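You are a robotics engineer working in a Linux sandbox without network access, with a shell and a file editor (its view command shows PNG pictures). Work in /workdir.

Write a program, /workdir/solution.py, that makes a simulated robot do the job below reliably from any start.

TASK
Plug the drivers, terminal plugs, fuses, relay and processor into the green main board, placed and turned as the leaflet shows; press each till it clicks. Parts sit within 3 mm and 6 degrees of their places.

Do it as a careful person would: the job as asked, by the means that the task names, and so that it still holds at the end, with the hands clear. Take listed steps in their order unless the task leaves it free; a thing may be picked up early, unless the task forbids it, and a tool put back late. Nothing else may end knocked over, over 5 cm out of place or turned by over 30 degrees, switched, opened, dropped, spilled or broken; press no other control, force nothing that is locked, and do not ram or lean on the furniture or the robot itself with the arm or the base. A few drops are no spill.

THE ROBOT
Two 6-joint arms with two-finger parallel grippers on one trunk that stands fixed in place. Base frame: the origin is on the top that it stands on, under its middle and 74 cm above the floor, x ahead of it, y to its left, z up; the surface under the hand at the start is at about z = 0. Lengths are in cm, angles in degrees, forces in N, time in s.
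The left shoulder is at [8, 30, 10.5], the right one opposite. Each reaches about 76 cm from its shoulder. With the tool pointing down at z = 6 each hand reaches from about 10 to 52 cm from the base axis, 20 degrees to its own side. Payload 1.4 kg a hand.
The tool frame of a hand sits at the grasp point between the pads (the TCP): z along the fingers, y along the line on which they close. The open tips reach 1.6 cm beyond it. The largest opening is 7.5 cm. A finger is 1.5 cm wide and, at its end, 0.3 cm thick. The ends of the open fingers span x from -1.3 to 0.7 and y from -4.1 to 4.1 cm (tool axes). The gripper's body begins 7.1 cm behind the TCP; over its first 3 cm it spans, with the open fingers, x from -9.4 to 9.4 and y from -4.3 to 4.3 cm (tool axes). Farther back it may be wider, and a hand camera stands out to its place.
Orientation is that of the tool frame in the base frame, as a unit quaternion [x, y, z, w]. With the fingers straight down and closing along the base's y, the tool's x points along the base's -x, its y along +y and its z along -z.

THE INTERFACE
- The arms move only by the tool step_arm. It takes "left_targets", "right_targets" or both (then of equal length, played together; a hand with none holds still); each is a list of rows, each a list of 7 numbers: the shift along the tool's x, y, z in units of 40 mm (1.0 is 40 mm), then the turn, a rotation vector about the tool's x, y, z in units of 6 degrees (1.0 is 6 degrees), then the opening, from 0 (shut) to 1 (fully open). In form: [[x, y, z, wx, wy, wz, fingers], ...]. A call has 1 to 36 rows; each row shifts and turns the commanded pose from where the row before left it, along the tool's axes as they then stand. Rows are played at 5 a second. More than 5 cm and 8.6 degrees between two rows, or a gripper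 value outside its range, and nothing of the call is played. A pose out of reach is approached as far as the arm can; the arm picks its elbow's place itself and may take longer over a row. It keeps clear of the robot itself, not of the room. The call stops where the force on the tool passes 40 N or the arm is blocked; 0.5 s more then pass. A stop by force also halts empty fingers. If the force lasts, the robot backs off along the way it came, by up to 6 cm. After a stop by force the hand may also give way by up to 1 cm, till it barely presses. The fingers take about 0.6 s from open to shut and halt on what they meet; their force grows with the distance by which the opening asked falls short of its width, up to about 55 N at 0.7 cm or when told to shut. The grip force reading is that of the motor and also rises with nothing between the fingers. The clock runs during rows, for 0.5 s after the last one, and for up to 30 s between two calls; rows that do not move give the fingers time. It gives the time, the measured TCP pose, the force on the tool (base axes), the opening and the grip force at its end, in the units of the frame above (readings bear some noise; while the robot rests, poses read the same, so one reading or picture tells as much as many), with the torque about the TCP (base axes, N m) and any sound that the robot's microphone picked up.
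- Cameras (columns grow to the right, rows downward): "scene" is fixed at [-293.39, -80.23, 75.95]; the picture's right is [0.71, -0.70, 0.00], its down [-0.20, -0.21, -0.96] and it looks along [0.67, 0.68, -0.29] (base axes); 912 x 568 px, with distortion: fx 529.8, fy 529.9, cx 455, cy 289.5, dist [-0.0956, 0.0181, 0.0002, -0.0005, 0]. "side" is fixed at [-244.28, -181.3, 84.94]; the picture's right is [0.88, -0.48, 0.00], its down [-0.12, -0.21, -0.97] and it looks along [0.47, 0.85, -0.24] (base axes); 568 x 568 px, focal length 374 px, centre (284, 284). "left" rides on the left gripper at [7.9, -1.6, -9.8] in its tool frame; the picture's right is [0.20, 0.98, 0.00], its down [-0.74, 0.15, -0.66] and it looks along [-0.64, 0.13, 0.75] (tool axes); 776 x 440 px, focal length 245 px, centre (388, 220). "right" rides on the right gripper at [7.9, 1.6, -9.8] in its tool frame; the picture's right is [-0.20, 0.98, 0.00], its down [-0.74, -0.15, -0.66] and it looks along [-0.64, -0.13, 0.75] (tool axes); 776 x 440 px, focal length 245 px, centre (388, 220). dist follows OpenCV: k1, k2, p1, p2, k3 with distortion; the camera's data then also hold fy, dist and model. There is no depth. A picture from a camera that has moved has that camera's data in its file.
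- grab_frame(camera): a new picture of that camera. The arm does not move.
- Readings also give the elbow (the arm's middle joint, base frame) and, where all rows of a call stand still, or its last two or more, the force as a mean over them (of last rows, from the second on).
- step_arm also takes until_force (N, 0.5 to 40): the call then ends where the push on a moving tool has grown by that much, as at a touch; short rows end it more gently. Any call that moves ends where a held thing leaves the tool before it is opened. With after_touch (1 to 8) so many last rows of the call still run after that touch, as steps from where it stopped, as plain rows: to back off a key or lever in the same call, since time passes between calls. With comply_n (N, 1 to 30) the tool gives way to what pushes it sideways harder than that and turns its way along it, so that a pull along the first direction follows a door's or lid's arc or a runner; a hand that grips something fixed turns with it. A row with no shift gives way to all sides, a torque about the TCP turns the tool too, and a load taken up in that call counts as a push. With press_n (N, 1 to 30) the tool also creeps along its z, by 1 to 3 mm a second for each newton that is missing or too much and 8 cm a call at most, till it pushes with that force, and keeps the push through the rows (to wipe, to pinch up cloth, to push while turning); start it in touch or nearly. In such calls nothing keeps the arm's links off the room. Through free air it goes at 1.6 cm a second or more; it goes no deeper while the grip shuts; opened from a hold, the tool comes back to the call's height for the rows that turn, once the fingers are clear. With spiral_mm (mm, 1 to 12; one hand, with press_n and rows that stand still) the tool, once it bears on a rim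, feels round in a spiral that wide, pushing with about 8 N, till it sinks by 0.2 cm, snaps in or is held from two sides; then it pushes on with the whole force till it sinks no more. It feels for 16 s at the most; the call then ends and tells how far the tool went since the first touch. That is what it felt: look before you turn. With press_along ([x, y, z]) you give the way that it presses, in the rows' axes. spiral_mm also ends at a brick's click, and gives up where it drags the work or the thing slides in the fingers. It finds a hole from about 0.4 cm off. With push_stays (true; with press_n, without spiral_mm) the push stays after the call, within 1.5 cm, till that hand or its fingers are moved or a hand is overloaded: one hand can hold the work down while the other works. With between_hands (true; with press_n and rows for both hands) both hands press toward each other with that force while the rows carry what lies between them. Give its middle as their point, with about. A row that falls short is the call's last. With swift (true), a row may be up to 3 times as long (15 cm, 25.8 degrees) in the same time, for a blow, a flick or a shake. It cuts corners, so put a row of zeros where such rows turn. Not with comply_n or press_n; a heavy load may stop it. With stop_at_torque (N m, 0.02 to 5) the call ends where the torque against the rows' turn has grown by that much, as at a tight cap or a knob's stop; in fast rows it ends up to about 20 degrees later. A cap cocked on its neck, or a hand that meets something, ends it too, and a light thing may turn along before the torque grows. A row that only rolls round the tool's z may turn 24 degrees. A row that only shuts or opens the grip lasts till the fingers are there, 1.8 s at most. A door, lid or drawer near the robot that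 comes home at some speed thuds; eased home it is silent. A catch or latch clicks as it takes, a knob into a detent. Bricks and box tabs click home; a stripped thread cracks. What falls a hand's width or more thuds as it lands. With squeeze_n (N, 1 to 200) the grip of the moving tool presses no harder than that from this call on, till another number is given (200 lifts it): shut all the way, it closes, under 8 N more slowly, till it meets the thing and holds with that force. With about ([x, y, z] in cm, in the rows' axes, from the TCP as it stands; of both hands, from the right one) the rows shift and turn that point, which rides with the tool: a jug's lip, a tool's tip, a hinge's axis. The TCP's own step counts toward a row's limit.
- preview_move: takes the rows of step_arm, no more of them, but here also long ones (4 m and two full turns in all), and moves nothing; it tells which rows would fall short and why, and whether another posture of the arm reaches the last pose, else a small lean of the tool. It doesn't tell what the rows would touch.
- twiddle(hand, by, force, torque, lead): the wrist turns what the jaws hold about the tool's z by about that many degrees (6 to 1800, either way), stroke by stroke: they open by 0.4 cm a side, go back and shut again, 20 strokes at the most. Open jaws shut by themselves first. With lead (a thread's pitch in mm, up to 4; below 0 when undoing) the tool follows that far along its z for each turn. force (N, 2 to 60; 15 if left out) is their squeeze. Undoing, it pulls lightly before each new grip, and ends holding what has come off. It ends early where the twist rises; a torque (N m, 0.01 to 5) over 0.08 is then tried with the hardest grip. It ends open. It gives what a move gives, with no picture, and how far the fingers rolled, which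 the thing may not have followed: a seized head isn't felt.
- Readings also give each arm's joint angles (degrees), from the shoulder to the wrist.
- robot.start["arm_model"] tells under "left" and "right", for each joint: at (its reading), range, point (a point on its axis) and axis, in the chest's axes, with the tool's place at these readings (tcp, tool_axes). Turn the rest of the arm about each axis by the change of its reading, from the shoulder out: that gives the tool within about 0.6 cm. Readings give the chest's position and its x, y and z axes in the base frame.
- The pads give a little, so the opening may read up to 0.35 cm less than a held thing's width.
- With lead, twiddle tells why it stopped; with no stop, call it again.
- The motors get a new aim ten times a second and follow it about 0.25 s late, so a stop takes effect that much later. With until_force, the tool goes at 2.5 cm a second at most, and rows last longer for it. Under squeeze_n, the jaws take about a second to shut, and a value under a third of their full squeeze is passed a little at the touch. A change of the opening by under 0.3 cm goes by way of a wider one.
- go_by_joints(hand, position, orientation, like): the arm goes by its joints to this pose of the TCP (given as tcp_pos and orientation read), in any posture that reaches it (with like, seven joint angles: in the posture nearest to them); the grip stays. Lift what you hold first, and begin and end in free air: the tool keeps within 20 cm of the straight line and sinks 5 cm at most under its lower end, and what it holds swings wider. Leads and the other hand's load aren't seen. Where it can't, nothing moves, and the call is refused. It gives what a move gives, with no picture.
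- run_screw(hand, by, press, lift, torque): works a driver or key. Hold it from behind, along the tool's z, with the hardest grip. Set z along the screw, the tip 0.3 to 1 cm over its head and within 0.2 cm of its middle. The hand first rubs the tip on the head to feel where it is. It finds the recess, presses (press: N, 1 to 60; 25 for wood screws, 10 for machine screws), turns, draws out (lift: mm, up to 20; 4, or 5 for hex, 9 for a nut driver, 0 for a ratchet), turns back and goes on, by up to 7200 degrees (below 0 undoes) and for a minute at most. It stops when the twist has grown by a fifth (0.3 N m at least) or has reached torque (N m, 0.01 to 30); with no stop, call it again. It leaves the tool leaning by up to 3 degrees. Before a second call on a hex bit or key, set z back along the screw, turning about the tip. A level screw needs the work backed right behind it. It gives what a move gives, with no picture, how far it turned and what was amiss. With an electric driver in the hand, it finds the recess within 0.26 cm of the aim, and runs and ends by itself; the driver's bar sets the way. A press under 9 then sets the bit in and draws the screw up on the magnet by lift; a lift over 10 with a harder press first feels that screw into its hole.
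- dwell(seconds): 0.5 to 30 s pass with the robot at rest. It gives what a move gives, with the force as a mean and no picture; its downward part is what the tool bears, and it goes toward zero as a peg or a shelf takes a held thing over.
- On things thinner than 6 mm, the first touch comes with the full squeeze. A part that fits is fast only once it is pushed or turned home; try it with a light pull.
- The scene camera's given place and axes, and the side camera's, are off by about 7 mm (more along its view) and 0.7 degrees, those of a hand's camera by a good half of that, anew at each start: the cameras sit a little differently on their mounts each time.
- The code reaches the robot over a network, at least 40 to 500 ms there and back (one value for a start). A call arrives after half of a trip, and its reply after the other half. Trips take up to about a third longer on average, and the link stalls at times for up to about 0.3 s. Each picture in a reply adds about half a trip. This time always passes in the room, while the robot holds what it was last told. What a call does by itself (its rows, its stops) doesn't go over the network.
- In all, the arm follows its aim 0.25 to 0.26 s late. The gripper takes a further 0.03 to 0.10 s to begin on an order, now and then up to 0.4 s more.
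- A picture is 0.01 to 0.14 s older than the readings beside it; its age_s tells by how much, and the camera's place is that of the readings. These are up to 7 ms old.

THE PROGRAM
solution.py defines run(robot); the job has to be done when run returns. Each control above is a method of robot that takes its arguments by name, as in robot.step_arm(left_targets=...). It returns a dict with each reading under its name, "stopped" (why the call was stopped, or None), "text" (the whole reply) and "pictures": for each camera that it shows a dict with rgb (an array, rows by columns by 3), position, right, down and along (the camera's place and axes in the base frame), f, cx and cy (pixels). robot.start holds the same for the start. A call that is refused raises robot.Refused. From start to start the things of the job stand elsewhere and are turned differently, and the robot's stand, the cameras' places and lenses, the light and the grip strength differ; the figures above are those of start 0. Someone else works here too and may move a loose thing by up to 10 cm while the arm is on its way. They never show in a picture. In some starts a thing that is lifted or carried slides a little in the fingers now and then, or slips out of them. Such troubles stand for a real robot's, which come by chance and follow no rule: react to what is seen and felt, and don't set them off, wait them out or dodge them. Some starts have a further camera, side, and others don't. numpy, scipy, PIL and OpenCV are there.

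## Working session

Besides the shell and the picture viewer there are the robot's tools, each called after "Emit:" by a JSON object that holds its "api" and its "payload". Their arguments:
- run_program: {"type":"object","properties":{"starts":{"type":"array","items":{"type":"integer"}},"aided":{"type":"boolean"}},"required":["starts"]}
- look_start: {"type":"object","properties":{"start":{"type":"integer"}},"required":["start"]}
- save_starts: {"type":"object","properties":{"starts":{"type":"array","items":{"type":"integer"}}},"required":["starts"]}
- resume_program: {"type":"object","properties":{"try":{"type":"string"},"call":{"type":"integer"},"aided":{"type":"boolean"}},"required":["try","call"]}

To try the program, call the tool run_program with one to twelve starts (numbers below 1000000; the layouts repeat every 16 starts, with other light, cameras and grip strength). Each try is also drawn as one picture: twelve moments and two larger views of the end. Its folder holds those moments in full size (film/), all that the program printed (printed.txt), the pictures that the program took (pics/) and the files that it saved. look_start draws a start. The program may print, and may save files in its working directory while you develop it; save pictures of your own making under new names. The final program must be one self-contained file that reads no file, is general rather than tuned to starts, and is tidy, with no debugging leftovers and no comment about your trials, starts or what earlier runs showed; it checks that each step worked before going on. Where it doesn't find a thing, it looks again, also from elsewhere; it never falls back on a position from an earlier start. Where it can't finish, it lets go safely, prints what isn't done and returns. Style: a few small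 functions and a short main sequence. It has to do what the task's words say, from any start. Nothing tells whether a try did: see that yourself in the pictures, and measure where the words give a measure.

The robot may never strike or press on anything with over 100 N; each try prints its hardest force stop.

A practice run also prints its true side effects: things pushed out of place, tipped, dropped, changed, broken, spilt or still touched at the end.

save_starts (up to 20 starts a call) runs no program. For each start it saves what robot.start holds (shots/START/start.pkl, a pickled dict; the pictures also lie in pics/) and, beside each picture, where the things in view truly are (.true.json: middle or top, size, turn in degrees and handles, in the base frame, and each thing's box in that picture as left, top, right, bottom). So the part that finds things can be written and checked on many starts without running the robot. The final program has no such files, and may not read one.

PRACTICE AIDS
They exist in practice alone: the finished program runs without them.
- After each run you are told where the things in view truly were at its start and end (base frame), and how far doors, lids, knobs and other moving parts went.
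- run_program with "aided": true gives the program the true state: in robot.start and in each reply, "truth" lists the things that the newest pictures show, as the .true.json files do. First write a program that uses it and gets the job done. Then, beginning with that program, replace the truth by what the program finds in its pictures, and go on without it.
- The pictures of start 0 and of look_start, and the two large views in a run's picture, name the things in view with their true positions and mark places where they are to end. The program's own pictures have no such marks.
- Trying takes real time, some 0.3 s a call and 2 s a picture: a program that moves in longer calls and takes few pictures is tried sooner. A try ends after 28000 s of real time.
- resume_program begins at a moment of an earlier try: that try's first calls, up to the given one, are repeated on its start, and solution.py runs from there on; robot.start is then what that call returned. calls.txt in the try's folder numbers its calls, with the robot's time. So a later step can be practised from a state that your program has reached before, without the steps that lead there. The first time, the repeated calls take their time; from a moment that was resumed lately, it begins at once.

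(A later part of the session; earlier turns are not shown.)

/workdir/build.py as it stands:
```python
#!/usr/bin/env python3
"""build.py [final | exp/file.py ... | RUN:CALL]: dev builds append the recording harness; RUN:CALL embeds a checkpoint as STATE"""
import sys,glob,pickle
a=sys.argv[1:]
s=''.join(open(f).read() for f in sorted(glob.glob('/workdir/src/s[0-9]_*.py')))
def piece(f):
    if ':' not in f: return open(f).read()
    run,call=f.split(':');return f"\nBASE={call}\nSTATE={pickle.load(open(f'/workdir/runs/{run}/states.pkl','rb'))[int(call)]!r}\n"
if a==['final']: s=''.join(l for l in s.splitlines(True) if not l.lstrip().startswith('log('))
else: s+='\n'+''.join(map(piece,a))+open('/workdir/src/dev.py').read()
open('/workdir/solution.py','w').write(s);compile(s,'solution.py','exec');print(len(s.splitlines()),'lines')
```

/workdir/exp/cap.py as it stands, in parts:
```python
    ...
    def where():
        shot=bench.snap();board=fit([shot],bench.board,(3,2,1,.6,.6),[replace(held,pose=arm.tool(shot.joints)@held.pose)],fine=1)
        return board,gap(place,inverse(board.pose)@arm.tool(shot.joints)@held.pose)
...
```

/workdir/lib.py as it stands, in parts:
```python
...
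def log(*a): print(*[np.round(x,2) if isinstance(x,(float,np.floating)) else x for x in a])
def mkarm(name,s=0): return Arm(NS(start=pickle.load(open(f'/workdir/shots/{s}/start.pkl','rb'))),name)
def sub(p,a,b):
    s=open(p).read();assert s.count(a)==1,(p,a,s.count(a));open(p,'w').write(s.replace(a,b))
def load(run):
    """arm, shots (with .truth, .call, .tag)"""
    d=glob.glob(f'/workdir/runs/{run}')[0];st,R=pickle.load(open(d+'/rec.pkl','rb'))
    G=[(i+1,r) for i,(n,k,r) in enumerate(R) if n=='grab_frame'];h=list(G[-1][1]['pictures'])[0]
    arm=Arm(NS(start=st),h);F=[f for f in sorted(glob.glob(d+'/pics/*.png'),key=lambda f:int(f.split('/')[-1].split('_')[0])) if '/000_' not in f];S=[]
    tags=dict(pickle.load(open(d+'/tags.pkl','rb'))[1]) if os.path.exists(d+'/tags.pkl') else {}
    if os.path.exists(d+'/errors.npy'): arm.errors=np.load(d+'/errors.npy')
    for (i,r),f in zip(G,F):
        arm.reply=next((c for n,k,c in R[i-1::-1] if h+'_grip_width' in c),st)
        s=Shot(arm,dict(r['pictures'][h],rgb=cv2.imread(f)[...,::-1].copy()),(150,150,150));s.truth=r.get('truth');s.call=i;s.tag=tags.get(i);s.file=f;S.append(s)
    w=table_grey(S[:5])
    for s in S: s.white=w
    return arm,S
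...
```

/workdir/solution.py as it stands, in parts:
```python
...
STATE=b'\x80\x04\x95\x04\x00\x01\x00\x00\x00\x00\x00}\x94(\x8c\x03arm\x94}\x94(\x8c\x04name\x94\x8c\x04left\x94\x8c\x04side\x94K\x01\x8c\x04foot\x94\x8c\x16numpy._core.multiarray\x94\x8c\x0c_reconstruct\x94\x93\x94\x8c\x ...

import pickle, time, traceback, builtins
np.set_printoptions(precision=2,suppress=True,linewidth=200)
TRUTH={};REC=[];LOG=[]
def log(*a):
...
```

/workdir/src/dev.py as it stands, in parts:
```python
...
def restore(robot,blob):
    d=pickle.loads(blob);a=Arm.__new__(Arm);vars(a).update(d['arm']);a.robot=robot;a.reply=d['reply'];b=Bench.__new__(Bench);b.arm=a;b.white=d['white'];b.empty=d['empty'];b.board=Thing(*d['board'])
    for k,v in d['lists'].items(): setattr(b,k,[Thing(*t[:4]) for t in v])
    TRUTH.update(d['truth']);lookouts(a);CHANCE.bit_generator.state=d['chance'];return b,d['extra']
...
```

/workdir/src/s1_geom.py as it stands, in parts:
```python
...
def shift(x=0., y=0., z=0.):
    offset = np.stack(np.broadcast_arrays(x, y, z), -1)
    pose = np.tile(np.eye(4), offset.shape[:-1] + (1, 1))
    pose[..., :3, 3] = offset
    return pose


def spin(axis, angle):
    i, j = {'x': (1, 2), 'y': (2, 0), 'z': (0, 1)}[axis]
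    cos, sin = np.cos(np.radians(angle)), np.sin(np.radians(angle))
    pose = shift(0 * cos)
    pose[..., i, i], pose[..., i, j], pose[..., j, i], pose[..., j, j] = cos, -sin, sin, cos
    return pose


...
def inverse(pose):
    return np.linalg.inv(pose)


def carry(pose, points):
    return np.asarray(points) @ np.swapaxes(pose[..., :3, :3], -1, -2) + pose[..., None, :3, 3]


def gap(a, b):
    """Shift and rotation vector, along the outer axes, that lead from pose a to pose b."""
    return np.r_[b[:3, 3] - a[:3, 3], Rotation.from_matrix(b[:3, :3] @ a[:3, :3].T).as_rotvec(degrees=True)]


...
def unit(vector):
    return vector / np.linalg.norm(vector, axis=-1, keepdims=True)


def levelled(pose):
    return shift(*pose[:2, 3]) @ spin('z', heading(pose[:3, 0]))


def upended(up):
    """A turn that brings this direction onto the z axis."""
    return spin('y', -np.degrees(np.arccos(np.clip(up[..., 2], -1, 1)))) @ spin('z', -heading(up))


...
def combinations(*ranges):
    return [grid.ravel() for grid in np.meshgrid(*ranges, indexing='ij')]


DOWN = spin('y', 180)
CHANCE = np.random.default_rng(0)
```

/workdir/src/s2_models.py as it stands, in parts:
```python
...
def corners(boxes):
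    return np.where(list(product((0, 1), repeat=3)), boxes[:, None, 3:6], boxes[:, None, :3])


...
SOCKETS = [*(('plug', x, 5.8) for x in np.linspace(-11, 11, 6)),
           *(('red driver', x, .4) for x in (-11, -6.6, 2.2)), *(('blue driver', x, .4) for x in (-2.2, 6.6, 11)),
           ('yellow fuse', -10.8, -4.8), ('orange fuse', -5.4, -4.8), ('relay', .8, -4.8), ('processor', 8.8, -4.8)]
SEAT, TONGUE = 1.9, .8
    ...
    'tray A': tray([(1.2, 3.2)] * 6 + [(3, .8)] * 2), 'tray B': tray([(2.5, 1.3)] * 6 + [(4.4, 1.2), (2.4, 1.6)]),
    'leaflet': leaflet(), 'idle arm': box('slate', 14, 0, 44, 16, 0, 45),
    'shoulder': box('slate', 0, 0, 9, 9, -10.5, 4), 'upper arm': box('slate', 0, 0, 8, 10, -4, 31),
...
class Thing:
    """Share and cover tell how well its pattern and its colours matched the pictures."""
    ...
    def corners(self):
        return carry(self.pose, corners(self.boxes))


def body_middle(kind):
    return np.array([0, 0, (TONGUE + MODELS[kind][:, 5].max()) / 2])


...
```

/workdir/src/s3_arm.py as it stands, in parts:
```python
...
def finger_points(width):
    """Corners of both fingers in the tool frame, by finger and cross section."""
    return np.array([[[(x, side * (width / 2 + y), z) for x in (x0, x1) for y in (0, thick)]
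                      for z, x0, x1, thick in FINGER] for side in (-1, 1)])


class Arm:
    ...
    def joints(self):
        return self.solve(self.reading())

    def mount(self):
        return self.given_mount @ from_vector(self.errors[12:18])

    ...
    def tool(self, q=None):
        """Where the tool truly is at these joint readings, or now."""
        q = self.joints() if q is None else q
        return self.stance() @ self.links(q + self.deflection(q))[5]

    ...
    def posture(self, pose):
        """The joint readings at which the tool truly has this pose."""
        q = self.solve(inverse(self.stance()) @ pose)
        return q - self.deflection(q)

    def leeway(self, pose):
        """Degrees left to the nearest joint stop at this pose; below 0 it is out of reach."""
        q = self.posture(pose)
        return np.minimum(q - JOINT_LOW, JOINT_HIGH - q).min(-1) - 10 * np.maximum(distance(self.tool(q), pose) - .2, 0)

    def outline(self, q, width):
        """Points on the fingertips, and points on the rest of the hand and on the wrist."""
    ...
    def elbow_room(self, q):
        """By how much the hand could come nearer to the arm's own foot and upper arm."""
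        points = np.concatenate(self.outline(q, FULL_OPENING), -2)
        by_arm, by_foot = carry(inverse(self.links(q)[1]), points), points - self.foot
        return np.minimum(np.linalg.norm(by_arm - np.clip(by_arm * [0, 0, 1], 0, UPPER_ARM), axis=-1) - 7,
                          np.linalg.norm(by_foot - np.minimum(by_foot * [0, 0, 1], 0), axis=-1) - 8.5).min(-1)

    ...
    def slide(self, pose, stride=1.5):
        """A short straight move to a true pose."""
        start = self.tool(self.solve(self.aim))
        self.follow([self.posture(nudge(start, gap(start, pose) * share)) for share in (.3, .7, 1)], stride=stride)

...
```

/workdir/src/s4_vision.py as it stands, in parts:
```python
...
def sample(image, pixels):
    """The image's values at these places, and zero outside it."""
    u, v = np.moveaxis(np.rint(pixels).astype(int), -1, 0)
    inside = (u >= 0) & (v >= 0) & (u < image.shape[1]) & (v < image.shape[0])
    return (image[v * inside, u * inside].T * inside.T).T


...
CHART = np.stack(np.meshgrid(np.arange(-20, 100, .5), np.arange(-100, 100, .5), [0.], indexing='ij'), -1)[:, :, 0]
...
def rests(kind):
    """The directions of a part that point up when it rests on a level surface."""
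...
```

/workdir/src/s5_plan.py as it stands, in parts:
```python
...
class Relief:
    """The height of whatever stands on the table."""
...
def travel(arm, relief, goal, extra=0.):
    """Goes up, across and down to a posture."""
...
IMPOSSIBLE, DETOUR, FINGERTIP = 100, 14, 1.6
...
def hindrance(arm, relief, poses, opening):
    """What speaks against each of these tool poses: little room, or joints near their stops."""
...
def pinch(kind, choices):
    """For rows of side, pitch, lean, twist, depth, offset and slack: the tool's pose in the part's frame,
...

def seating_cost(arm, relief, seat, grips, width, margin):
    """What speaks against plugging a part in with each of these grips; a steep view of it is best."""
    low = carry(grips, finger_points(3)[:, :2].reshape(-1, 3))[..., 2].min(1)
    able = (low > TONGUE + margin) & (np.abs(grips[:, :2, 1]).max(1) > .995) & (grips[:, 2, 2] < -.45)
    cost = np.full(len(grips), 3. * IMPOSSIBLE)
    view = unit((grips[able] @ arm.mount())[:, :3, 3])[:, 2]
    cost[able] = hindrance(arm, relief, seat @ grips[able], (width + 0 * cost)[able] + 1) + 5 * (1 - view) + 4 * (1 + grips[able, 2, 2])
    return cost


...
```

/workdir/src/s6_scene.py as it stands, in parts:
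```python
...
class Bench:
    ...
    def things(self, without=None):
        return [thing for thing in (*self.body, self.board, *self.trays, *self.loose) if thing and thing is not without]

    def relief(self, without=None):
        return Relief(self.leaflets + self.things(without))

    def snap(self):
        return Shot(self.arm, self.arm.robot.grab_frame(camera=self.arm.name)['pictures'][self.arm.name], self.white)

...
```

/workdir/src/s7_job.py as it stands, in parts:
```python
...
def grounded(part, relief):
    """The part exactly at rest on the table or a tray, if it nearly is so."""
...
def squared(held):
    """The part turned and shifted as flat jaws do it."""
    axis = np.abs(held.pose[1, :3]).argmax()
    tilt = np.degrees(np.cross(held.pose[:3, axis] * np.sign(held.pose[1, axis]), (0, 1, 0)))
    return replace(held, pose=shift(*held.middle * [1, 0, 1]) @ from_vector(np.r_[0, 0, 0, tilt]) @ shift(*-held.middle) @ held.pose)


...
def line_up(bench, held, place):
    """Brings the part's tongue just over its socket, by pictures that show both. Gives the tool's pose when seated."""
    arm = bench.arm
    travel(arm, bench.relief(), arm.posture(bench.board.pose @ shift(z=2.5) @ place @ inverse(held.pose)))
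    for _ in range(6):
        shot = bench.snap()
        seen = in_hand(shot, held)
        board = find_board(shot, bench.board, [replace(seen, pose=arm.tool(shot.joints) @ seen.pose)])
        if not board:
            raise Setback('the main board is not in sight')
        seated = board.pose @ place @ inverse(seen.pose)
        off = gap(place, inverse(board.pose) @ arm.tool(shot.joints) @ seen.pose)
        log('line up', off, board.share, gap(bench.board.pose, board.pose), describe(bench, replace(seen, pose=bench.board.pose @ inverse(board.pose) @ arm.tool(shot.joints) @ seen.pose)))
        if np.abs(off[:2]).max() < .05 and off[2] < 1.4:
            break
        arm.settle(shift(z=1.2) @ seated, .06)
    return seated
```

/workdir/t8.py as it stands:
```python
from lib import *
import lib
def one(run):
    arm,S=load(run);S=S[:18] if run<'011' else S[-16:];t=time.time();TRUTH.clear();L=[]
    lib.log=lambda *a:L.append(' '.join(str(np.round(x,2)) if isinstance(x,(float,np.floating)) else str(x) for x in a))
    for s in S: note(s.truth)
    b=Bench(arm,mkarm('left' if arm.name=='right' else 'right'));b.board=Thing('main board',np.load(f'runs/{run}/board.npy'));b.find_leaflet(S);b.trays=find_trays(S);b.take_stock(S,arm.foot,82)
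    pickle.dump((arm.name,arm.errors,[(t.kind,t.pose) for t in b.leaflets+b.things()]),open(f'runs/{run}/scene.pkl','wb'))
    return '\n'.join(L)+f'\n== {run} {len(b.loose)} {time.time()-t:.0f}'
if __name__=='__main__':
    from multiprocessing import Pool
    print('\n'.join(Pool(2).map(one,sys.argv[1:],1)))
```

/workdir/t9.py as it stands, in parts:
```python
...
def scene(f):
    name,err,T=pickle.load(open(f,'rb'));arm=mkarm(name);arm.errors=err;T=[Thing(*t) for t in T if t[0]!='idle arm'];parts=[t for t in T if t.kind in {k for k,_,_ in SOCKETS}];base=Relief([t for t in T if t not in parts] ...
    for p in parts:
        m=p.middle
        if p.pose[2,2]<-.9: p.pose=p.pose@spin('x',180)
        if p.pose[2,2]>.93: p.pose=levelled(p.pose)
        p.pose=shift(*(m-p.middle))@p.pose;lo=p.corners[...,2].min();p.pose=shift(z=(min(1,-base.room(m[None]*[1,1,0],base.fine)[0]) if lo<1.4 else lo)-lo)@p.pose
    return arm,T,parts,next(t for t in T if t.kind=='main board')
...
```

```bash
cd /workdir
export OMP_NUM_THREADS=1 PYTHONUNBUFFERED=1
sed -i 's/    for s in S: note(s.truth)/    arm.robot=mkarm(arm.name).robot\n    for s in S: note(s.truth)/' t8.py
python3 - <<'EOF'
import pickle
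for s in (2,3,9):
    S=pickle.load(open(f'runs/012_start{s}/states.pkl','rb'));d=pickle.loads(S[min(S)]);L=d['lists']
    pickle.dump((d['arm']['name'],d['arm']['errors'],[t[:2] for t in L['body']+L['leaflets']+[d['board']]+L['trays']+L['loose']]),open(f'runs/012_start{s}/scene.pkl','wb'))
EOF
python3 t8.py 010_start{0,4,6,7,12,13} > t8.out 2>&1; grep == t8.out; tail -3 t8.out
```

```text
== 010_start0 16 72
== 010_start4 16 70
== 010_start6 16 74
== 010_start7 16 76
== 010_start12 16 79
== 010_start13 15 75
stock relay 0.28 [ 44.  -63.    1.4] True relay at [ 43.99 -63.15   1.56] r 50 up [-0.01 -0.07  1.  ] yaw -90 sh 0.92 cv 0.62 | d [-0.1  -0.06 -0.04] tilt 4/0 dyaw -1
stock processor 0.18 [ 59.5 -56.    1.4] True processor at [ 62.23 -56.64   0.88] r 62 up [0.   0.01 1.  ] yaw 153 sh 0.85 cv 0.13
== 010_start13 15 75
```

```bash
cd /workdir && export OMP_NUM_THREADS=1 PYTHONUNBUFFERED=1 && cat > e.py <<'EOF'
from lib import sub
p='/workdir/src/s5_plan.py'
s=open(p).read()
s=s[:s.index('def seating_cost')]+'''def seating_cost(arm, relief, seats, grips, width, margin):
    """What speaks against plugging a part in, for each seat and each grip; a steep view of it is best."""
    low = carry(grips, finger_points(3)[:, :2].reshape(-1, 3))[..., 2].min(1)
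    able = (low > TONGUE + margin) & (np.abs(grips[:, :2, 1]).max(1) > .995) & (grips[:, 2, 2] < -.45)
    cost = np.full((len(seats), len(grips)), 3. * IMPOSSIBLE)
    slant = 5 * (1 - unit((grips[able] @ arm.mount())[:, :3, 3])[:, 2]) + 4 * (1 + grips[able, 2, 2])
    cost[:, able] = [hindrance(arm, relief, seat @ grips[able], np.resize(width, len(grips))[able] + 1) + slant for seat in seats]
    return cost


def square_choices():
    return np.stack(combinations(range(6), np.arange(-180, 180, 5), [0], [0], np.arange(-.3, .8, .15), [0], [.6, 1.1]), 1)


def onward_cost(arm, relief, seats, grips, width):
    """What is left to do with each of these grips: to plug the part in, or to lay it down anew."""
    from_top = np.degrees(np.arccos(np.clip(-grips[:, 2, 2], -1, 1)))
    return np.minimum(seating_cost(arm, relief, seats, grips, width, .4).min(0), DETOUR + from_top / 30 + 15 * (from_top > 141))


def plan_grip(arm, relief, cleared, part, seats):
    """The best grip on a part: its cost, the tool's pose and the opening. Cleared is the relief without the
    part. If no square grip is possible, skewed ones are bred from the least bad."""
    choices = square_choices()
    for spread in (1, .7, .5, .3, .2, .1, 0):
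        grips, opening, width, cost = pinch(part.kind, choices)
        poses = part.pose @ grips
        cost += np.maximum(hindrance(arm, relief, poses, opening), hindrance(arm, cleared, poses, width))
        cost += onward_cost(arm, cleared, seats, grips, width)
        best = np.argsort(cost)
        if not spread or (spread == 1 and cost[best[0]] < IMPOSSIBLE):
            break
        choices = np.repeat(choices[best[:int(20 + 400 * spread ** 3)]], 12 // spread ** .5 * 2, 0)
        choices[1:] += CHANCE.normal(0, spread, choices[1:].shape) * [0, 10, 18, 18, .4, .4, .3]
    log('grip', cost[best[0]], choices[best[0]], 'tilt', np.degrees(np.arccos(-poses[best[0], 2, 2])), arm.posture(poses[best[0]]).round())
    return cost[best[0]], poses[best[0]], opening[best[0]]


def free_spots(arm, relief, things, count=5):
    """Bare places within easy reach that lie among the things, and so on the table."""
    places = CHART[::2, ::2].reshape(-1, 3)
    edges = ConvexHull(np.vstack([thing.corners.reshape(-1, 3)[:, :2] for thing in things])).equations
    room = sample(cv2.distanceTransform(np.uint8(relief.fine == 0), cv2.DIST_L2, 5), (places[:, :2] - relief.CORNER) / relief.CELL) * relief.CELL
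    room = np.minimum(room, 2 - (places[:, :2] @ edges[:, :2].T + edges[:, 2]).max(1))
    value = np.minimum(room, 7) + 5 * np.minimum(room, 4) - np.maximum(np.abs(np.linalg.norm((places - arm.foot)[:, :2], axis=1) - 36) - 6, 0) / 3
    value -= np.linalg.norm(places - arm.tool()[:3, 3], axis=1) / 40
    for _ in range(count):
        spot = places[value.argmax()]
        yield spot
        value[np.linalg.norm(places - spot, axis=1) < 7] = -np.inf


def plan_rest(arm, relief, held, spots, seats):
    """The pose in which to lay a held part down so that it can then be gripped well."""
    turns = (spin('z', np.arange(0, 360, 15)[:, None]) @ upended(rests(held.kind)) @ shift(*-body_middle(held.kind))).reshape(-1, 4, 4)
    turns = shift(z=-carry(turns, corners(held.boxes).reshape(-1, 3))[..., 2].min(1)) @ turns
    poses = np.vstack([shift(*spot) @ turns for spot in spots])
    cost = hindrance(arm, relief, poses @ inverse(held.pose), arm.width() + 2) + 4 * (1 - poses[:, 2, 2])
    grips, opening, width, then = pinch(held.kind, square_choices()[1::2])
    then += onward_cost(arm, relief, seats, grips, width)
    best = np.argsort(cost)[:80]
    cost = cost[best] + [(then + hindrance(arm, relief, pose @ grips, opening)).min() for pose in poses[best]]
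    log('rest', cost.min(), 'up', poses[best[cost.argmin()], 2, :3], poses[best[cost.argmin()], :2, 3], arm.posture(poses[best[cost.argmin()]] @ inverse(held.pose)).round())
    return poses[best[cost.argmin()]]
'''
open(p,'w').write(s)
EOF
python3 e.py; cat > t9.py <<'EOF'
from lib import *
import lib
def scene(f):
    name,err,T=pickle.load(open(f,'rb'));arm=mkarm(name);arm.errors=err;T=[Thing(*t) for t in T if t[0]!='idle arm'];parts=[t for t in T if t.kind in {k for k,_,_ in SOCKETS}];base=Relief([t for t in T if t not in parts])
    for p in parts:
        m=p.middle
        if p.pose[2,2]<-.9: p.pose=p.pose@spin('x',180)
        if p.pose[2,2]>.93: p.pose=levelled(p.pose)
        p.pose=shift(*(m-p.middle))@p.pose;lo=p.corners[...,2].min();p.pose=shift(z=(min(1,-base.room(m[None]*[1,1,0],base.fine)[0]) if lo<1.4 else lo)-lo)@p.pose;p.pose=grounded(p,base).pose
    return arm,T,parts,next(t for t in T if t.kind=='main board')
def one(f):
    arm,T,parts,B=scene(f);L=[];lib.log=lambda *a:L.append(' '.join(str(np.round(x,1)) if isinstance(x,(float,np.floating,np.ndarray)) else str(x) for x in a));out=[];t=time.time();n=0
    for k,x,y in SOCKETS:
        P=[p for p in parts if p.kind==k]
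        if not P: continue
        p=min(P,key=lambda p:np.linalg.norm(p.middle-arm.foot));T.remove(p);parts.remove(p);seats=B.pose@shift(x,y,SEAT)@spin('z',np.array([0,180] if ' ' in k else [0]));C=Relief(T);L.clear();head=f'{k} r {np.linalg.norm((p.middle-arm.foot)[:2]):.1f} upz {p.pose[2,2]:.1f}';worst=0
        for i in range(4):
            c,pose,op=plan_grip(arm,Relief(T+[p]),C,p,seats);held=squared(Thing(k,inverse(pose)@p.pose));w=np.ptp(held.corners[0,:,1]);arm.reply[arm.name+'_grip_width']=w;worst=max(worst,c)
            if seating_cost(arm,C,seats,inverse(held.pose)[None],w,.2).min()<IMPOSSIBLE: break
            p=Thing(k,plan_rest(arm,C,held,free_spots(arm,C,[t for t in T if t.kind!='leaflet']),seats));n+=1
        if i>1 or worst>26: out.append(head+'\n   '+'\n   '.join(re.sub(' +',' ',l) for l in (L if i>1 else L[:1])))
    return f'== {f} detours {n} {time.time()-t:.0f}s\n'+'\n'.join(out)
if __name__=='__main__':
    from multiprocessing import Pool
    print('\n'.join(Pool(2).map(one,sorted(glob.glob('runs/01[012]*/scene.pkl')),1)))
EOF
python3 t9.py
```

```text
== runs/010_start0/scene.pkl detours 6 20s
plug r 57.1 upz 0.0
   grip 22.8 [ 4. -30. 0. 0. 0. 0. 1.1] tilt 30.0 [ 12. 59. 43. 57. 71. -33.]
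   rest 20.5 up [ 0. -1. 0.] [45.2 4.8] [ 39. 41. 73. 65. 118. 84.]
   grip 16.5 [ 3. 50. 0. 0. 0.3 0. 1.1] tilt 40.0 [ 29. 19. 115. 10. 78. -11.]
   rest 20.3 up [ 0. -1. 0.] [ 19.7 -12. ] [ 85. 35. 85. 58. 128. 84.]
   grip 16.3 [ 3. 45. 0. 0. 0.3 0. 1.1] tilt 45.0 [ 86. 35. 85. 57. 133. 86.]
   rest 3.0 up [0. 0. 1.] [ 1. -12.] [76. 48. 77. 71. 44. 70.]
   grip 1.2 [ 3. 15. 0. 0. 0.3 0. 1.1] tilt 15.0 [84. 36. 81. 66. 73. 85.]
red driver r 71.4 upz 1.0
   grip 168.3 [ 2. -51.5 -14.5 29.4 -0.3 0.3 0.8] tilt 53.0 [ -9. 75. 23. 33. 74. -52.]
== runs/010_start12/scene.pkl detours 4 23s
red driver r 7.0 upz 1.0
   grip 193.1 [ 2. 12.1 21.8 -18. -0.3 -0.5 1.1] tilt 24.8 [-16. -4. 139. 67. 99. 25.]
orange fuse r 26.3 upz 0.0
   grip 30.9 [ 1. 97.5 -1.8 11.6 0.1 -0.5 0.6] tilt 7.7 [ 70. 1. 127. 49. 98. -94.]
== runs/010_start13/scene.pkl detours 9 26s
plug r 42.5 upz 0.0
   grip 16.9 [ 1. 80. 0. 0. 0.6 0. 1.1] tilt 10.0 [-11. 36. 81. 55. 93. 18.]
   rest 20.0 up [0. 1. 0.] [12.7 12. ] [81. 36. 80. 64. 99. 83.]
   grip 16.0 [ 1. 45. 0. 0. 0.4 0. 1.1] tilt 45.0 [ 96. 39. 81. 68. 134. 100.]
   rest 20.0 up [0. 1. 0.] [29.6 5.6] [ 71. 33. 91. 54. 134. 87.]
   grip 16.2 [ 1. 50. 0. 0. 0.4 0. 1.1] tilt 40.0 [ 69. 33. 90. 54. 129. 85.]
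   rest 20.0 up [0. 1. 0.] [29.6 5.6] [ 69. 33. 90. 54. 129. 85.]
   grip 16.2 [ 1. 50. 0. 0. 0.4 0. 1.1] tilt 40.0 [ 69. 33. 90. 54. 129. 85.]
   rest 20.0 up [0. 1. 0.] [29.6 5.6] [ 69. 33. 90. 54. 129. 85.]
== runs/010_start4/scene.pkl detours 8 24s
plug r 58.1 upz 0.1
   grip 21.9 [ 3. -115. 0. 0. 0. 0. 1.1] tilt 30.9 [-27. 57. 46. 44. 88. 7.]
   rest 20.0 up [0. 1. 0.] [ 8.7 12. ] [ 83. 36. 77. 66. 67. -101.]
   grip 16.0 [ 1. 45. 0. 0. 0.4 0. 1.1] tilt 45.0 [101. 41. 75. 71. 136. 102.]
   rest 20.0 up [0. 1. 0.] [-1.7 12. ] [ 85. 38. 81. 63. 47. -100.]
   grip 16.0 [ 1. 45. 0. 0. 0.4 0. 1.1] tilt 45.0 [ 85. 38. 81. 63. 47. -100.]
   rest 20.0 up [0. 1. 0.] [-1.7 12. ] [ 85. 38. 81. 63. 47. -100.]
   grip 16.0 [ 1. 45. 0. 0. 0.4 0. 1.1] tilt 45.0 [ 85. 38. 81. 63. 47. -100.]
   rest 20.0 up [0. 1. 0.] [-1.7 12. ] [ 85. 38. 81. 63. 47. -100.]
== runs/010_start6/scene.pkl detours 8 26s
plug r 44.3 upz 0.0
   grip 17.9 [ 3. -110. 0. 0. 0.6 0. 1.1] tilt 20.0 [-30. 33. 85. 42. 81. -27.]
   rest 20.0 up [0. 1. 0.] [29.6 8.6] [ 58. 46. 63. 75. 70. -105.]
   grip 16.2 [ 1. 50. 0. 0. 0.4 0. 1.1] tilt 40.0 [ 71. 38. 78. 56. 129. 87.]
   rest 20.0 up [0. 1. 0.] [29.6 8.6] [ 71. 38. 78. 56. 129. 87.]
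   grip 16.2 [ 1. 50. 0. 0. 0.4 0. 1.1] tilt 40.0 [ 71. 38. 78. 56. 129. 87.]
   rest 20.0 up [0. 1. 0.] [29.6 8.6] [ 71. 38. 78. 56. 129. 87.]
   grip 16.2 [ 1. 50. 0. 0. 0.4 0. 1.1] tilt 40.0 [ 71. 38. 78. 56. 129. 87.]
   rest 20.0 up [0. 1. 0.] [29.6 8.6] [ 71. 38. 78. 56. 129. 87.]
== runs/010_start7/scene.pkl detours 9 30s
plug r 47.9 upz 1.0
   grip 14.9 [ 1. -25. 0. 0. 0.8 0. 1.1] tilt 25.0 [42. 34. 82. 34. 83. -8.]
   rest 14.1 up [0. 0. 1.] [ 18. -13.] [ 78. 33. 81. 48. 110. 65.]
   grip 14.1 [1. 0. 0. 0. 0.8 0. 1.1] tilt 0.0 [70. 48. 57. 70. 88. 59.]
   rest 14.1 up [0. 0. 1.] [ 18. -13.] [ 79. 48. 58. 70. 88. -52.]
   grip 14.1 [1. 0. 0. 0. 0.8 0. 1.1] tilt 0.0 [ 79. 48. 58. 70. 88. -52.]
   rest 14.1 up [0. 0. 1.] [ 18. -13.] [ 79. 48. 58. 70. 88. -52.]
   grip 14.1 [1. 0. 0. 0. 0.8 0. 1.1] tilt 0.0 [ 79. 48. 58. 70. 88. -52.]
   rest 14.1 up [0. 0. 1.] [ 18. -13.] [ 79. 48. 58. 70. 88. -52.]
yellow fuse r 58.2 upz 0.2
   grip 39.7 [ 4. -37.1 15. 12.2 0. -0.1 0.7] tilt 31.8 [ 3. 54. 52. 39. 80. -22.]
orange fuse r 66.0 upz 0.0
   grip 71.2 [ 2. 115.3 48. -1.7 -1.7 -0.3 0.6] tilt 42.0 [ -19. 53. 62. 21. 71. -105.]
== runs/011_start1/scene.pkl detours 7 22s
plug r 46.1 upz -0.0
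   grip 16.9 [ 2. 85. 0. 0. 0.8 0. 1.1] tilt 5.0 [ 29. 51. 54. 69. 88. -15.]
   rest 19.6 up [-1. 0. 0.] [ 9.7 -12. ] [83. 35. 80. 62. 93. 82.]
   grip 16.0 [ 2. 45. 0. 0. 0.4 0. 1.1] tilt 45.0 [100. 40. 76. 71. 133. 103.]
   rest 19.6 up [-1. 0. 0.] [ 9.7 -12. ] [100. 40. 76. 71. 133. 103.]
   grip 16.0 [ 2. 45. 0. 0. 0.4 0. 1.1] tilt 45.0 [100. 40. 76. 71. 133. 103.]
   rest 19.6 up [-1. 0. 0.] [ 9.7 -12. ] [100. 40. 76. 71. 133. 103.]
   grip 16.0 [ 2. 45. 0. 0. 0.4 0. 1.1] tilt 45.0 [100. 40. 76. 71. 133. 103.]
   rest 19.6 up [-1. 0. 0.] [ 9.7 -12. ] [100. 40. 76. 71. 133. 103.]
yellow fuse r 58.0 upz 0.3
   grip 30.2 [ 4. -50. 0. 0. 0.1 0. 0.6] tilt 31.6 [ 9. 59. 41. 49. 105. -9.]
== runs/011_start11/scene.pkl detours 11 35s
red driver r 10.3 upz 0.0
   grip 37.1 [ 5. 123.7 0.8 26. -0.2 -0.1 1.1] tilt 33.8 [ 16. 14. 128. 71. 98. 19.]
relay r 53.8 upz 0.0
   grip 18.8 [ 1. -120. 0. 0. 0.6 0. 1.1] tilt 30.0 [ -6. 61. 36. 69. 65. -63.]
   rest 19.8 up [ 0. -1. 0.] [ 41.5 -22.9] [ 7. 25. 97. 62. 62. -99.]
   grip 16.5 [ 3. 70. 0. 0. 0.6 0. 1.1] tilt 20.0 [ 17. 23. 99. 58. 112. 93.]
   rest 19.6 up [ 0. -1. 0.] [30.9 4.5] [ 59. 32. 85. 56. 111. 74.]
   grip 16.5 [ 3. 70. 0. 0. 0.6 0. 1.1] tilt 20.0 [ 59. 32. 85. 56. 111. 74.]
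   rest 19.6 up [ 0. -1. 0.] [30.9 4.5] [ 59. 32. 85. 56. 111. 74.]
   grip 16.5 [ 3. 70. 0. 0. 0.6 0. 1.1] tilt 20.0 [ 59. 32. 85. 56. 111. 74.]
   rest 19.6 up [ 0. -1. 0.] [30.9 4.5] [ 59. 32. 85. 56. 111. 74.]
== runs/011_start5/scene.pkl detours 6 23s
plug r 26.6 upz 0.1
   grip 25.9 [ 3. -110. 0. 0. -0.2 0. 1.1] tilt 35.7 [ 52. -24. 153. 18. 81. -56.]
   rest 20.2 up [0. 1. 0.] [ 6.7 -12. ] [ 88. 35. 79. 66. 70. -91.]
   grip 16.2 [ 1. 50. 0. 0. 0.4 0. 1.1] tilt 40.0 [102. 42. 74. 74. 129. 106.]
   rest 20.1 up [0. 1. 0.] [ 30.6 -10.6] [ 70. 44. 70. 63. 130. 85.]
   grip 16.2 [ 1. 50. 0. 0. 0.4 0. 1.1] tilt 40.0 [ 70. 44. 70. 63. 130. 85.]
   rest 20.1 up [0. 1. 0.] [ 30.6 -10.6] [ 70. 44. 70. 63. 130. 85.]
   grip 16.2 [ 1. 50. 0. 0. 0.4 0. 1.1] tilt 40.0 [ 70. 44. 70. 63. 130. 85.]
   rest 20.1 up [0. 1. 0.] [ 30.6 -10.6] [ 70. 44. 70. 63. 130. 85.]
yellow fuse r 64.7 upz 0.0
   grip 30.7 [ 5. 138.9 6.6 7.6 -0.1 0.1 1.1] tilt 41.6 [ -6. 67. 32. 42. 104. 16.]
== runs/011_start8/scene.pkl detours 1 7s

== runs/012_start2/scene.pkl detours 10 27s
plug r 21.8 upz 0.0
   grip 16.9 [ 1. 80. 0. 0. 0.6 0. 1.1] tilt 10.0 [ 46. -7. 135. 41. 89. -1.]
   rest 20.2 up [0. 1. 0.] [29.2 41.8] [-28. 2. 127. 48. 81. -70.]
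   grip 16.2 [ 1. 50. 0. 0. 0.4 0. 1.1] tilt 40.0 [-49. 3. 130. 50. 51. -92.]
   rest 20.2 up [0. 1. 0.] [44.8 45.5] [-35. 37. 82. 64. 51. -94.]
   grip 16.2 [ 1. 50. 0. 0. 0.4 0. 1.1] tilt 40.0 [-35. 37. 82. 64. 51. -94.]
   rest 20.2 up [0. 1. 0.] [44.8 45.5] [-35. 37. 82. 64. 51. -94.]
   grip 16.2 [ 1. 50. 0. 0. 0.4 0. 1.1] tilt 40.0 [-35. 37. 82. 64. 51. -94.]
   rest 20.2 up [0. 1. 0.] [44.8 45.5] [-35. 37. 82. 64. 51. -94.]
plug r 36.8 upz 0.1
   grip 17.3 [ 0. -75. 0. 0. 0.3 0. 1.1] tilt 7.0 [54. 42. 69. 75. 91. 12.]
   rest 19.7 up [-1. 0. 0.] [31.2 41.8] [-47. 5. 127. 48. 76. 90.]
   grip 16.0 [ 0. -55. 0. 0. 0.6 0. 1.1] tilt 35.0 [-58. 14. 128. 46. 57. 77.]
   rest 19.7 up [-1. 0. 0.] [31.5 42.2] [-58. 5. 139. 34. 56. 94.]
   grip 16.3 [ 2. 65. 0. 0. 0.8 0. 1.1] tilt 25.0 [-35. -1. 130. 39. 68. -60.]
   rest 19.7 up [-1. 0. 0.] [31.7 43. ] [-32. -6. 136. 28. 78. -27.]
   grip 16.0 [ 2. 45. 0. 0. 0.4 0. 1.1] tilt 45.0 [-42. -19. 153. 9. 63. -30.]
   rest 19.7 up [-1. 0. 0.] [31.6 42.6] [-46. -11. 146. 19. 52. -50.]
yellow fuse r 65.2 upz -0.0
   grip 163.7 [ 5. -41.6 -18. -25.5 0.7 -0.5 0.4] tilt 44.7 [-12. 69. 30. 36. 78. -5.]
== runs/012_start3/scene.pkl detours 8 22s
plug r 41.5 upz 1.0
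   grip 14.1 [2. 0. 0. 0. 0.8 0. 1.1] tilt 0.0 [ 65. 40. 72. 70. 88. -53.]
   rest 14.1 up [0. 0. 1.] [34. 9.] [ 30. 18. 107. 58. 89. 102.]
   grip 14.1 [2. 0. 0. 0. 0.8 0. 1.1] tilt 0.0 [ 30. 18. 107. 58. 89. 102.]
   rest 14.1 up [0. 0. 1.] [34. 9.] [ 30. 18. 107. 58. 89. 102.]
   grip 14.1 [2. 0. 0. 0. 0.8 0. 1.1] tilt 0.0 [ 30. 18. 107. 58. 89. 102.]
   rest 14.1 up [0. 0. 1.] [34. 9.] [ 30. 18. 107. 58. 89. 102.]
   grip 14.1 [2. 0. 0. 0. 0.8 0. 1.1] tilt 0.0 [ 30. 18. 107. 58. 89. 102.]
   rest 14.1 up [0. 0. 1.] [34. 9.] [ 30. 18. 107. 58. 89. 102.]
blue driver r 63.8 upz 0.7
   grip 29.1 [ 3. -46.7 -18.9 7.8 -0.5 0.4 1.1] tilt 45.8 [-21. 65. 37. 41. 64. 3.]
== runs/012_start9/scene.pkl detours 11 27s
plug r 28.4 upz -0.0
   grip 18.2 [ 1. 80. 0. 0. 0. 0. 1.1] tilt 10.0 [-40. 6. 120. 41. 97. 42.]
   rest 20.0 up [0. 1. 0.] [29.6 8.6] [59. 42. 68. 62. 98. 76.]
   grip 16.2 [ 1. 50. 0. 0. 0.4 0. 1.1] tilt 40.0 [ 71. 38. 78. 54. 128. 87.]
   rest 20.0 up [0. 1. 0.] [29.6 8.6] [ 71. 38. 78. 54. 128. 87.]
   grip 16.2 [ 1. 50. 0. 0. 0.4 0. 1.1] tilt 40.0 [ 71. 38. 78. 54. 128. 87.]
   rest 20.0 up [0. 1. 0.] [29.6 8.6] [ 71. 38. 78. 54. 128. 87.]
   grip 16.2 [ 1. 50. 0. 0. 0.4 0. 1.1] tilt 40.0 [ 71. 38. 78. 54. 128. 87.]
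   rest 20.0 up [0. 1. 0.] [29.6 8.6] [ 71. 38. 78. 54. 128. 87.]
relay r 30.0 upz 1.0
   grip 14.1 [1. 0. 0. 0. 0.8 0. 1.1] tilt 0.0 [-87. 7. 117. 49. 91. 103.]
   rest 14.1 up [0. 0. 1.] [ 7. 12.] [83. 38. 73. 62. 88. 70.]
   grip 14.1 [1. 0. 0. 0. 0.8 0. 1.1] tilt 0.0 [83. 38. 73. 62. 88. 70.]
   rest 14.1 up [0. 0. 1.] [ 7. 12.] [83. 38. 73. 62. 88. 70.]
   grip 14.1 [1. 0. 0. 0. 0.8 0. 1.1] tilt 0.0 [83. 38. 73. 62. 88. 70.]
   rest 14.1 up [0. 0. 1.] [ 7. 12.] [83. 38. 73. 62. 88. 70.]
   grip 14.1 [1. 0. 0. 0. 0.8 0. 1.1] tilt 0.0 [83. 38. 73. 62. 88. 70.]
   rest 14.1 up [0. 0. 1.] [ 7. 12.] [83. 38. 73. 62. 88. 70.]
```

```bash
cd /workdir && cat > exp/lim.py <<'EOF'


def run(robot):
    bench,X=restore(robot,STATE);arm=bench.arm;R=bench.relief();out=[]
    base=shift(*arm.foot[:2])
    for op in (4,):
      arm.opening=op
      for roll in (-110,-75,-40,0,40,75,110):
        P=base@shift(27,0,9)@spin('z',roll)@DOWN
        travel(arm,R,arm.posture(P))
        for pitch,lean in ((-15,0),(0,0),(15,0),(30,0),(45,0),(0,30),(0,-30),(20,25),(20,-25)):
            poses=[base@shift(r,0,2.5)@spin('y',pitch)@spin('x',lean)@spin('z',roll)@DOWN for r in np.arange(26,2,-.75)];rows=[];a=arm.aim
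            for p in poses:
                rows.append([*(gap(np.eye(4),inverse(a)@p)/[4,4,4,6,6,6]).tolist(),op/7.5]);a=p
            r=robot.preview_move(left_targets=rows);out.append((roll,pitch,lean,poses,r['text']))
    pickle.dump(out,open('prev.pkl','wb'))
    spots=list(free_spots(arm,R,bench.things(),12))
    for tilt in (-60,-48,52,62):
        P=np.vstack([shift(*s)@spin('z',np.arange(0,360,10))@spin('y',tilt)@DOWN for s in spots]);P=P[arm.leeway(shift(z=3)@P)>8]
        pts=np.concatenate(arm.outline(arm.posture(shift(z=3)@P),4.),1);low=pts[...,2].min(1)
        room=np.where(pts[...,2]-R.room(pts,R.coarse)>0,R.room(pts,R.coarse),9).min(1)-low;room=np.minimum(room,arm.elbow_room(arm.posture(P)));i=room.argmax();T=shift(z=3-low[i])@P[i]
        travel(arm,R,arm.posture(shift(z=3)@T));arm.slide(shift(z=1.2)@T);L=[]
        for d in np.arange(.9,-3.1,-.3):
            arm.slide(shift(z=d)@T);L.append(np.concatenate(arm.outline(arm.joints(),4.))[:,2].min())
        print(tilt,room[i].round(1),carry(inverse(shift(z=3)@P[i]),pts[i,[pts[i,:,2].argmin()]]),np.array(L));bench.snap();arm.slide(shift(z=3)@T)
EOF
./build.py exp/lim.py 012_start2:37
```

```text
1278 lines
```

Emit:
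{"api": "resume_program", "payload": {"try": "012_start2", "call": 37, "aided": true}}

```text
start 2: the program ran to its end; ended at 136 s after 104 calls; force stops 1, the hardest at 43 N; side effects: none; picture: runs/015_start2/film.png
truly, at the start (base frame, cm): green main board middle [41.0, 21.5, 1.4], turned -136.0 degrees; motor driver middle [50.9, 13.6, 1.2], turned 143.0 degrees; motor driver middle [64.5, 19.1, 1.2], turned 67.0 degrees; motor driver middle [73.9, 29.6, 1.2], turned 25.0 degrees; motor driver middle [51.9, 48.3, 2.2], turned 155.0 degrees; motor driver middle [39.2, 43.1, 1.2], turned 113.0 degrees; terminal plug middle [45.5, 0.4, 1.3], turned -145.0 degrees; terminal plug middle [49.1, 2.8, 1.3], turned -20.0 degrees; terminal plug middle [34.6, 39.7, 1.3], turned -110.0 degrees; plug-in fuse middle [70.9, 40.3, 0.4], turned -32.0 degrees; plug-in fuse middle [58.3, 19.1, 0.4], turned -20.0 degrees; processor module middle [29.2, 33.9, 1.0], turned 100.0 degrees; drive unit parts board middle [59.2, 38.2, 1.0], turned -134.0 degrees; drive unit parts board middle [28.0, -2.0, 1.0], turned -134.0 degrees; drive unit leaflet middle [60.4, -4.1, 13.3], turned -136.0 degrees
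truly, at the end (base frame, cm): green main board middle [41.0, 21.5, 1.4], turned -136.0 degrees; motor driver middle [50.9, 13.6, 1.2], turned 143.0 degrees; motor driver middle [64.5, 19.1, 1.2], turned 67.0 degrees; motor driver middle [73.9, 29.6, 1.2], turned 25.0 degrees; motor driver middle [51.9, 48.3, 2.2], turned 155.0 degrees; motor driver middle [39.2, 43.1, 1.2], turned 113.0 degrees; motor driver middle [60.7, 51.8, 1.2], turned -85.0 degrees; terminal plug middle [45.5, 0.4, 1.3], turned -145.0 degrees; terminal plug middle [49.1, 2.8, 1.3], turned -20.0 degrees; terminal plug middle [21.6, 14.3, 0.7], turned -138.0 degrees; terminal plug middle [34.6, 39.7, 1.3], turned -110.0 degrees; terminal plug middle [27.9, -0.2, 2.3], turned 136.0 degrees; plug-in fuse middle [58.3, 19.1, 0.4], turned -20.0 degrees; processor module middle [29.2, 33.9, 1.0], turned 100.0 degrees; drive unit parts board middle [28.0, -2.0, 1.0], turned -134.0 degrees; drive unit parts board middle [59.2, 38.2, 1.0], turned -134.0 degrees
truly, parts that move: brown mailer left inner wall turns from 90 (shut) to 0 (open) degrees: 0 at the start, 0 to 0 on the way, 0 at the end; brown mailer left outer wall turns from 90 (shut) to 0 (open) degrees: -0 at the start, -0 to -0 on the way, -0 at the end
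-60 9.5 [[10.35 -0.56 -9.79]] [ 0.93  0.6   0.34 -0.01 -0.27 -0.47 -0.75 -0.75 -0.78 -0.8  -0.85 -0.84 -0.86 -0.88]
^^^^^^^^^^^^^^^^^^^^^^^^^^^^^^^^^^^^^^^^^^^^^^^^^^^^^^^^^^^^^^
  File "solution.py", line 392, in follow
    self.play([pose for start, leg in zip(starts, legs) for pose in self.spaced([start, *leg], stride)])
    ~~~~~~~~~^^^^^^^^^^^^^^^^^^^^^^^^^^^^^^^^^^^^^^^^^^^^^^^^^^^^^^^^^^^^^^^^^^^^^^^^^^^^^^^^^^^^^^^^^^^
  File "solution.py", line 371, in play
    raise Setback(self.reply['stopped'] or 'the arm fell short')
<run_path>.Setback: stopped in row 1 (left hand): the force on the tool passed its limit at 43 N (the readings are from after the stop); the commanded pose is now the measured one

real 38 s, cpu 1 s
```

```bash
cd /workdir && cat > t.py <<'EOF'
from lib import *
O=pickle.load(open('runs/015_start2/prev.pkl','rb'))
print(O[1][4][:1200]);print(O[30][4][:800])
st,R=pickle.load(open('runs/015_start2/rec.pkl','rb'))
for n,k,r in R[-17:]: print(n,r.get('left_tcp_pos'),r.get('left_ft_force'),r.get('left_joint angles'),r.get('stopped'))
EOF
python3 t.py
```

```text
left hand would fall short: row 20, 21, 22, 23, 24, 25, 26, 27, 28, 29, 30, 31, 32 (row 20: the arm would meet the robot's body; short by 0.4 cm and 0.0 degrees; no clear posture reaches the last pose from here)
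left hand would fall short: row 23, 24, 25, 26, 27, 28, 29, 30, 31, 32 (row 23: the arm would meet the robot's body; short by 0.7 cm and 0.0 degrees; no clear posture reaches the last pose from here)
step_arm [28.16, 43.31, 6.74] [-1.1, 0.2, -0.9] [-58.3, 3.4, 0.0, 125.2, 64.4, 31.8, -103.2] None
step_arm [28.47, 43.55, 4.82] [1.2, 3.7, 1.3] [-50.8, -13.8, 0.0, 140.9, 31.9, 45.9, -60.3] None
step_arm [28.46, 43.39, 3.02] [0.2, 4.6, 0.4] [-50.5, -12.0, 0.0, 144.2, 26.6, 46.0, -60.1] None
step_arm [28.49, 43.46, 2.71] [0.4, -0.1, 1.3] [-50.6, -11.5, 0.0, 144.6, 25.6, 45.9, -60.1] None
step_arm [28.33, 43.4, 2.43] [-0.4, -2.1, 2.6] [-50.8, -11.3, 0.0, 145.0, 25.2, 45.9, -60.2] None
step_arm [28.32, 43.34, 2.12] [-1.7, -3.2, -1.1] [-50.7, -10.8, 0.0, 145.5, 24.5, 45.9, -60.2] None
step_arm [28.42, 43.47, 1.85] [0.1, 0.2, 0.7] [-50.7, -10.2, 0.0, 145.8, 23.3, 45.9, -60.3] None
step_arm [28.35, 43.46, 1.75] [-0.9, -0.9, 3.7] [-50.9, -10.1, 0.0, 146.0, 23.1, 45.8, -60.3] None
step_arm [28.38, 43.43, 1.73] [-1.6, 0.2, 7.9] [-50.8, -10.0, 0.0, 146.1, 22.9, 45.7, -60.2] None
step_arm [28.39, 43.4, 1.72] [-5.2, -1.0, 10.6] [-51.0, -10.0, 0.0, 146.3, 22.7, 45.4, -60.2] None
step_arm [28.39, 43.4, 1.69] [-7.3, -1.3, 13.4] [-51.2, -10.0, 0.0, 146.5, 22.3, 45.1, -60.1] None
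step_arm [28.39, 43.41, 1.67] [-9.7, -1.7, 16.8] [-51.4, -10.0, 0.0, 146.7, 22.0, 44.7, -60.1] None
step_arm [28.39, 43.39, 1.61] [-12.2, -1.8, 19.7] [-51.6, -9.9, 0.0, 146.9, 21.7, 44.3, -60.0] None
step_arm [28.33, 43.38, 1.4] [-14.0, -1.7, 20.9] [-52.1, -9.3, 0.0, 147.3, 21.2, 43.6, -60.0] None
step_arm [28.34, 43.38, 1.38] [-17.7, -3.6, 24.6] [-52.1, -9.3, 0.0, 147.3, 20.9, 43.6, -59.5] None
step_arm [28.32, 43.41, 1.35] [-19.9, -3.5, 26.1] [-52.6, -9.1, 0.0, 147.6, 20.5, 43.0, -59.5] None
step_arm [28.26, 43.04, 1.78] [-3.8, -0.9, 4.7] [-53.2, -9.7, 0.0, 147.4, 21.9, 41.2, -59.2] stopped in row 1 (left hand): the force on the tool passed its limit at 43 N (the readings are from after the stop); the commanded pose is now the measured one
```

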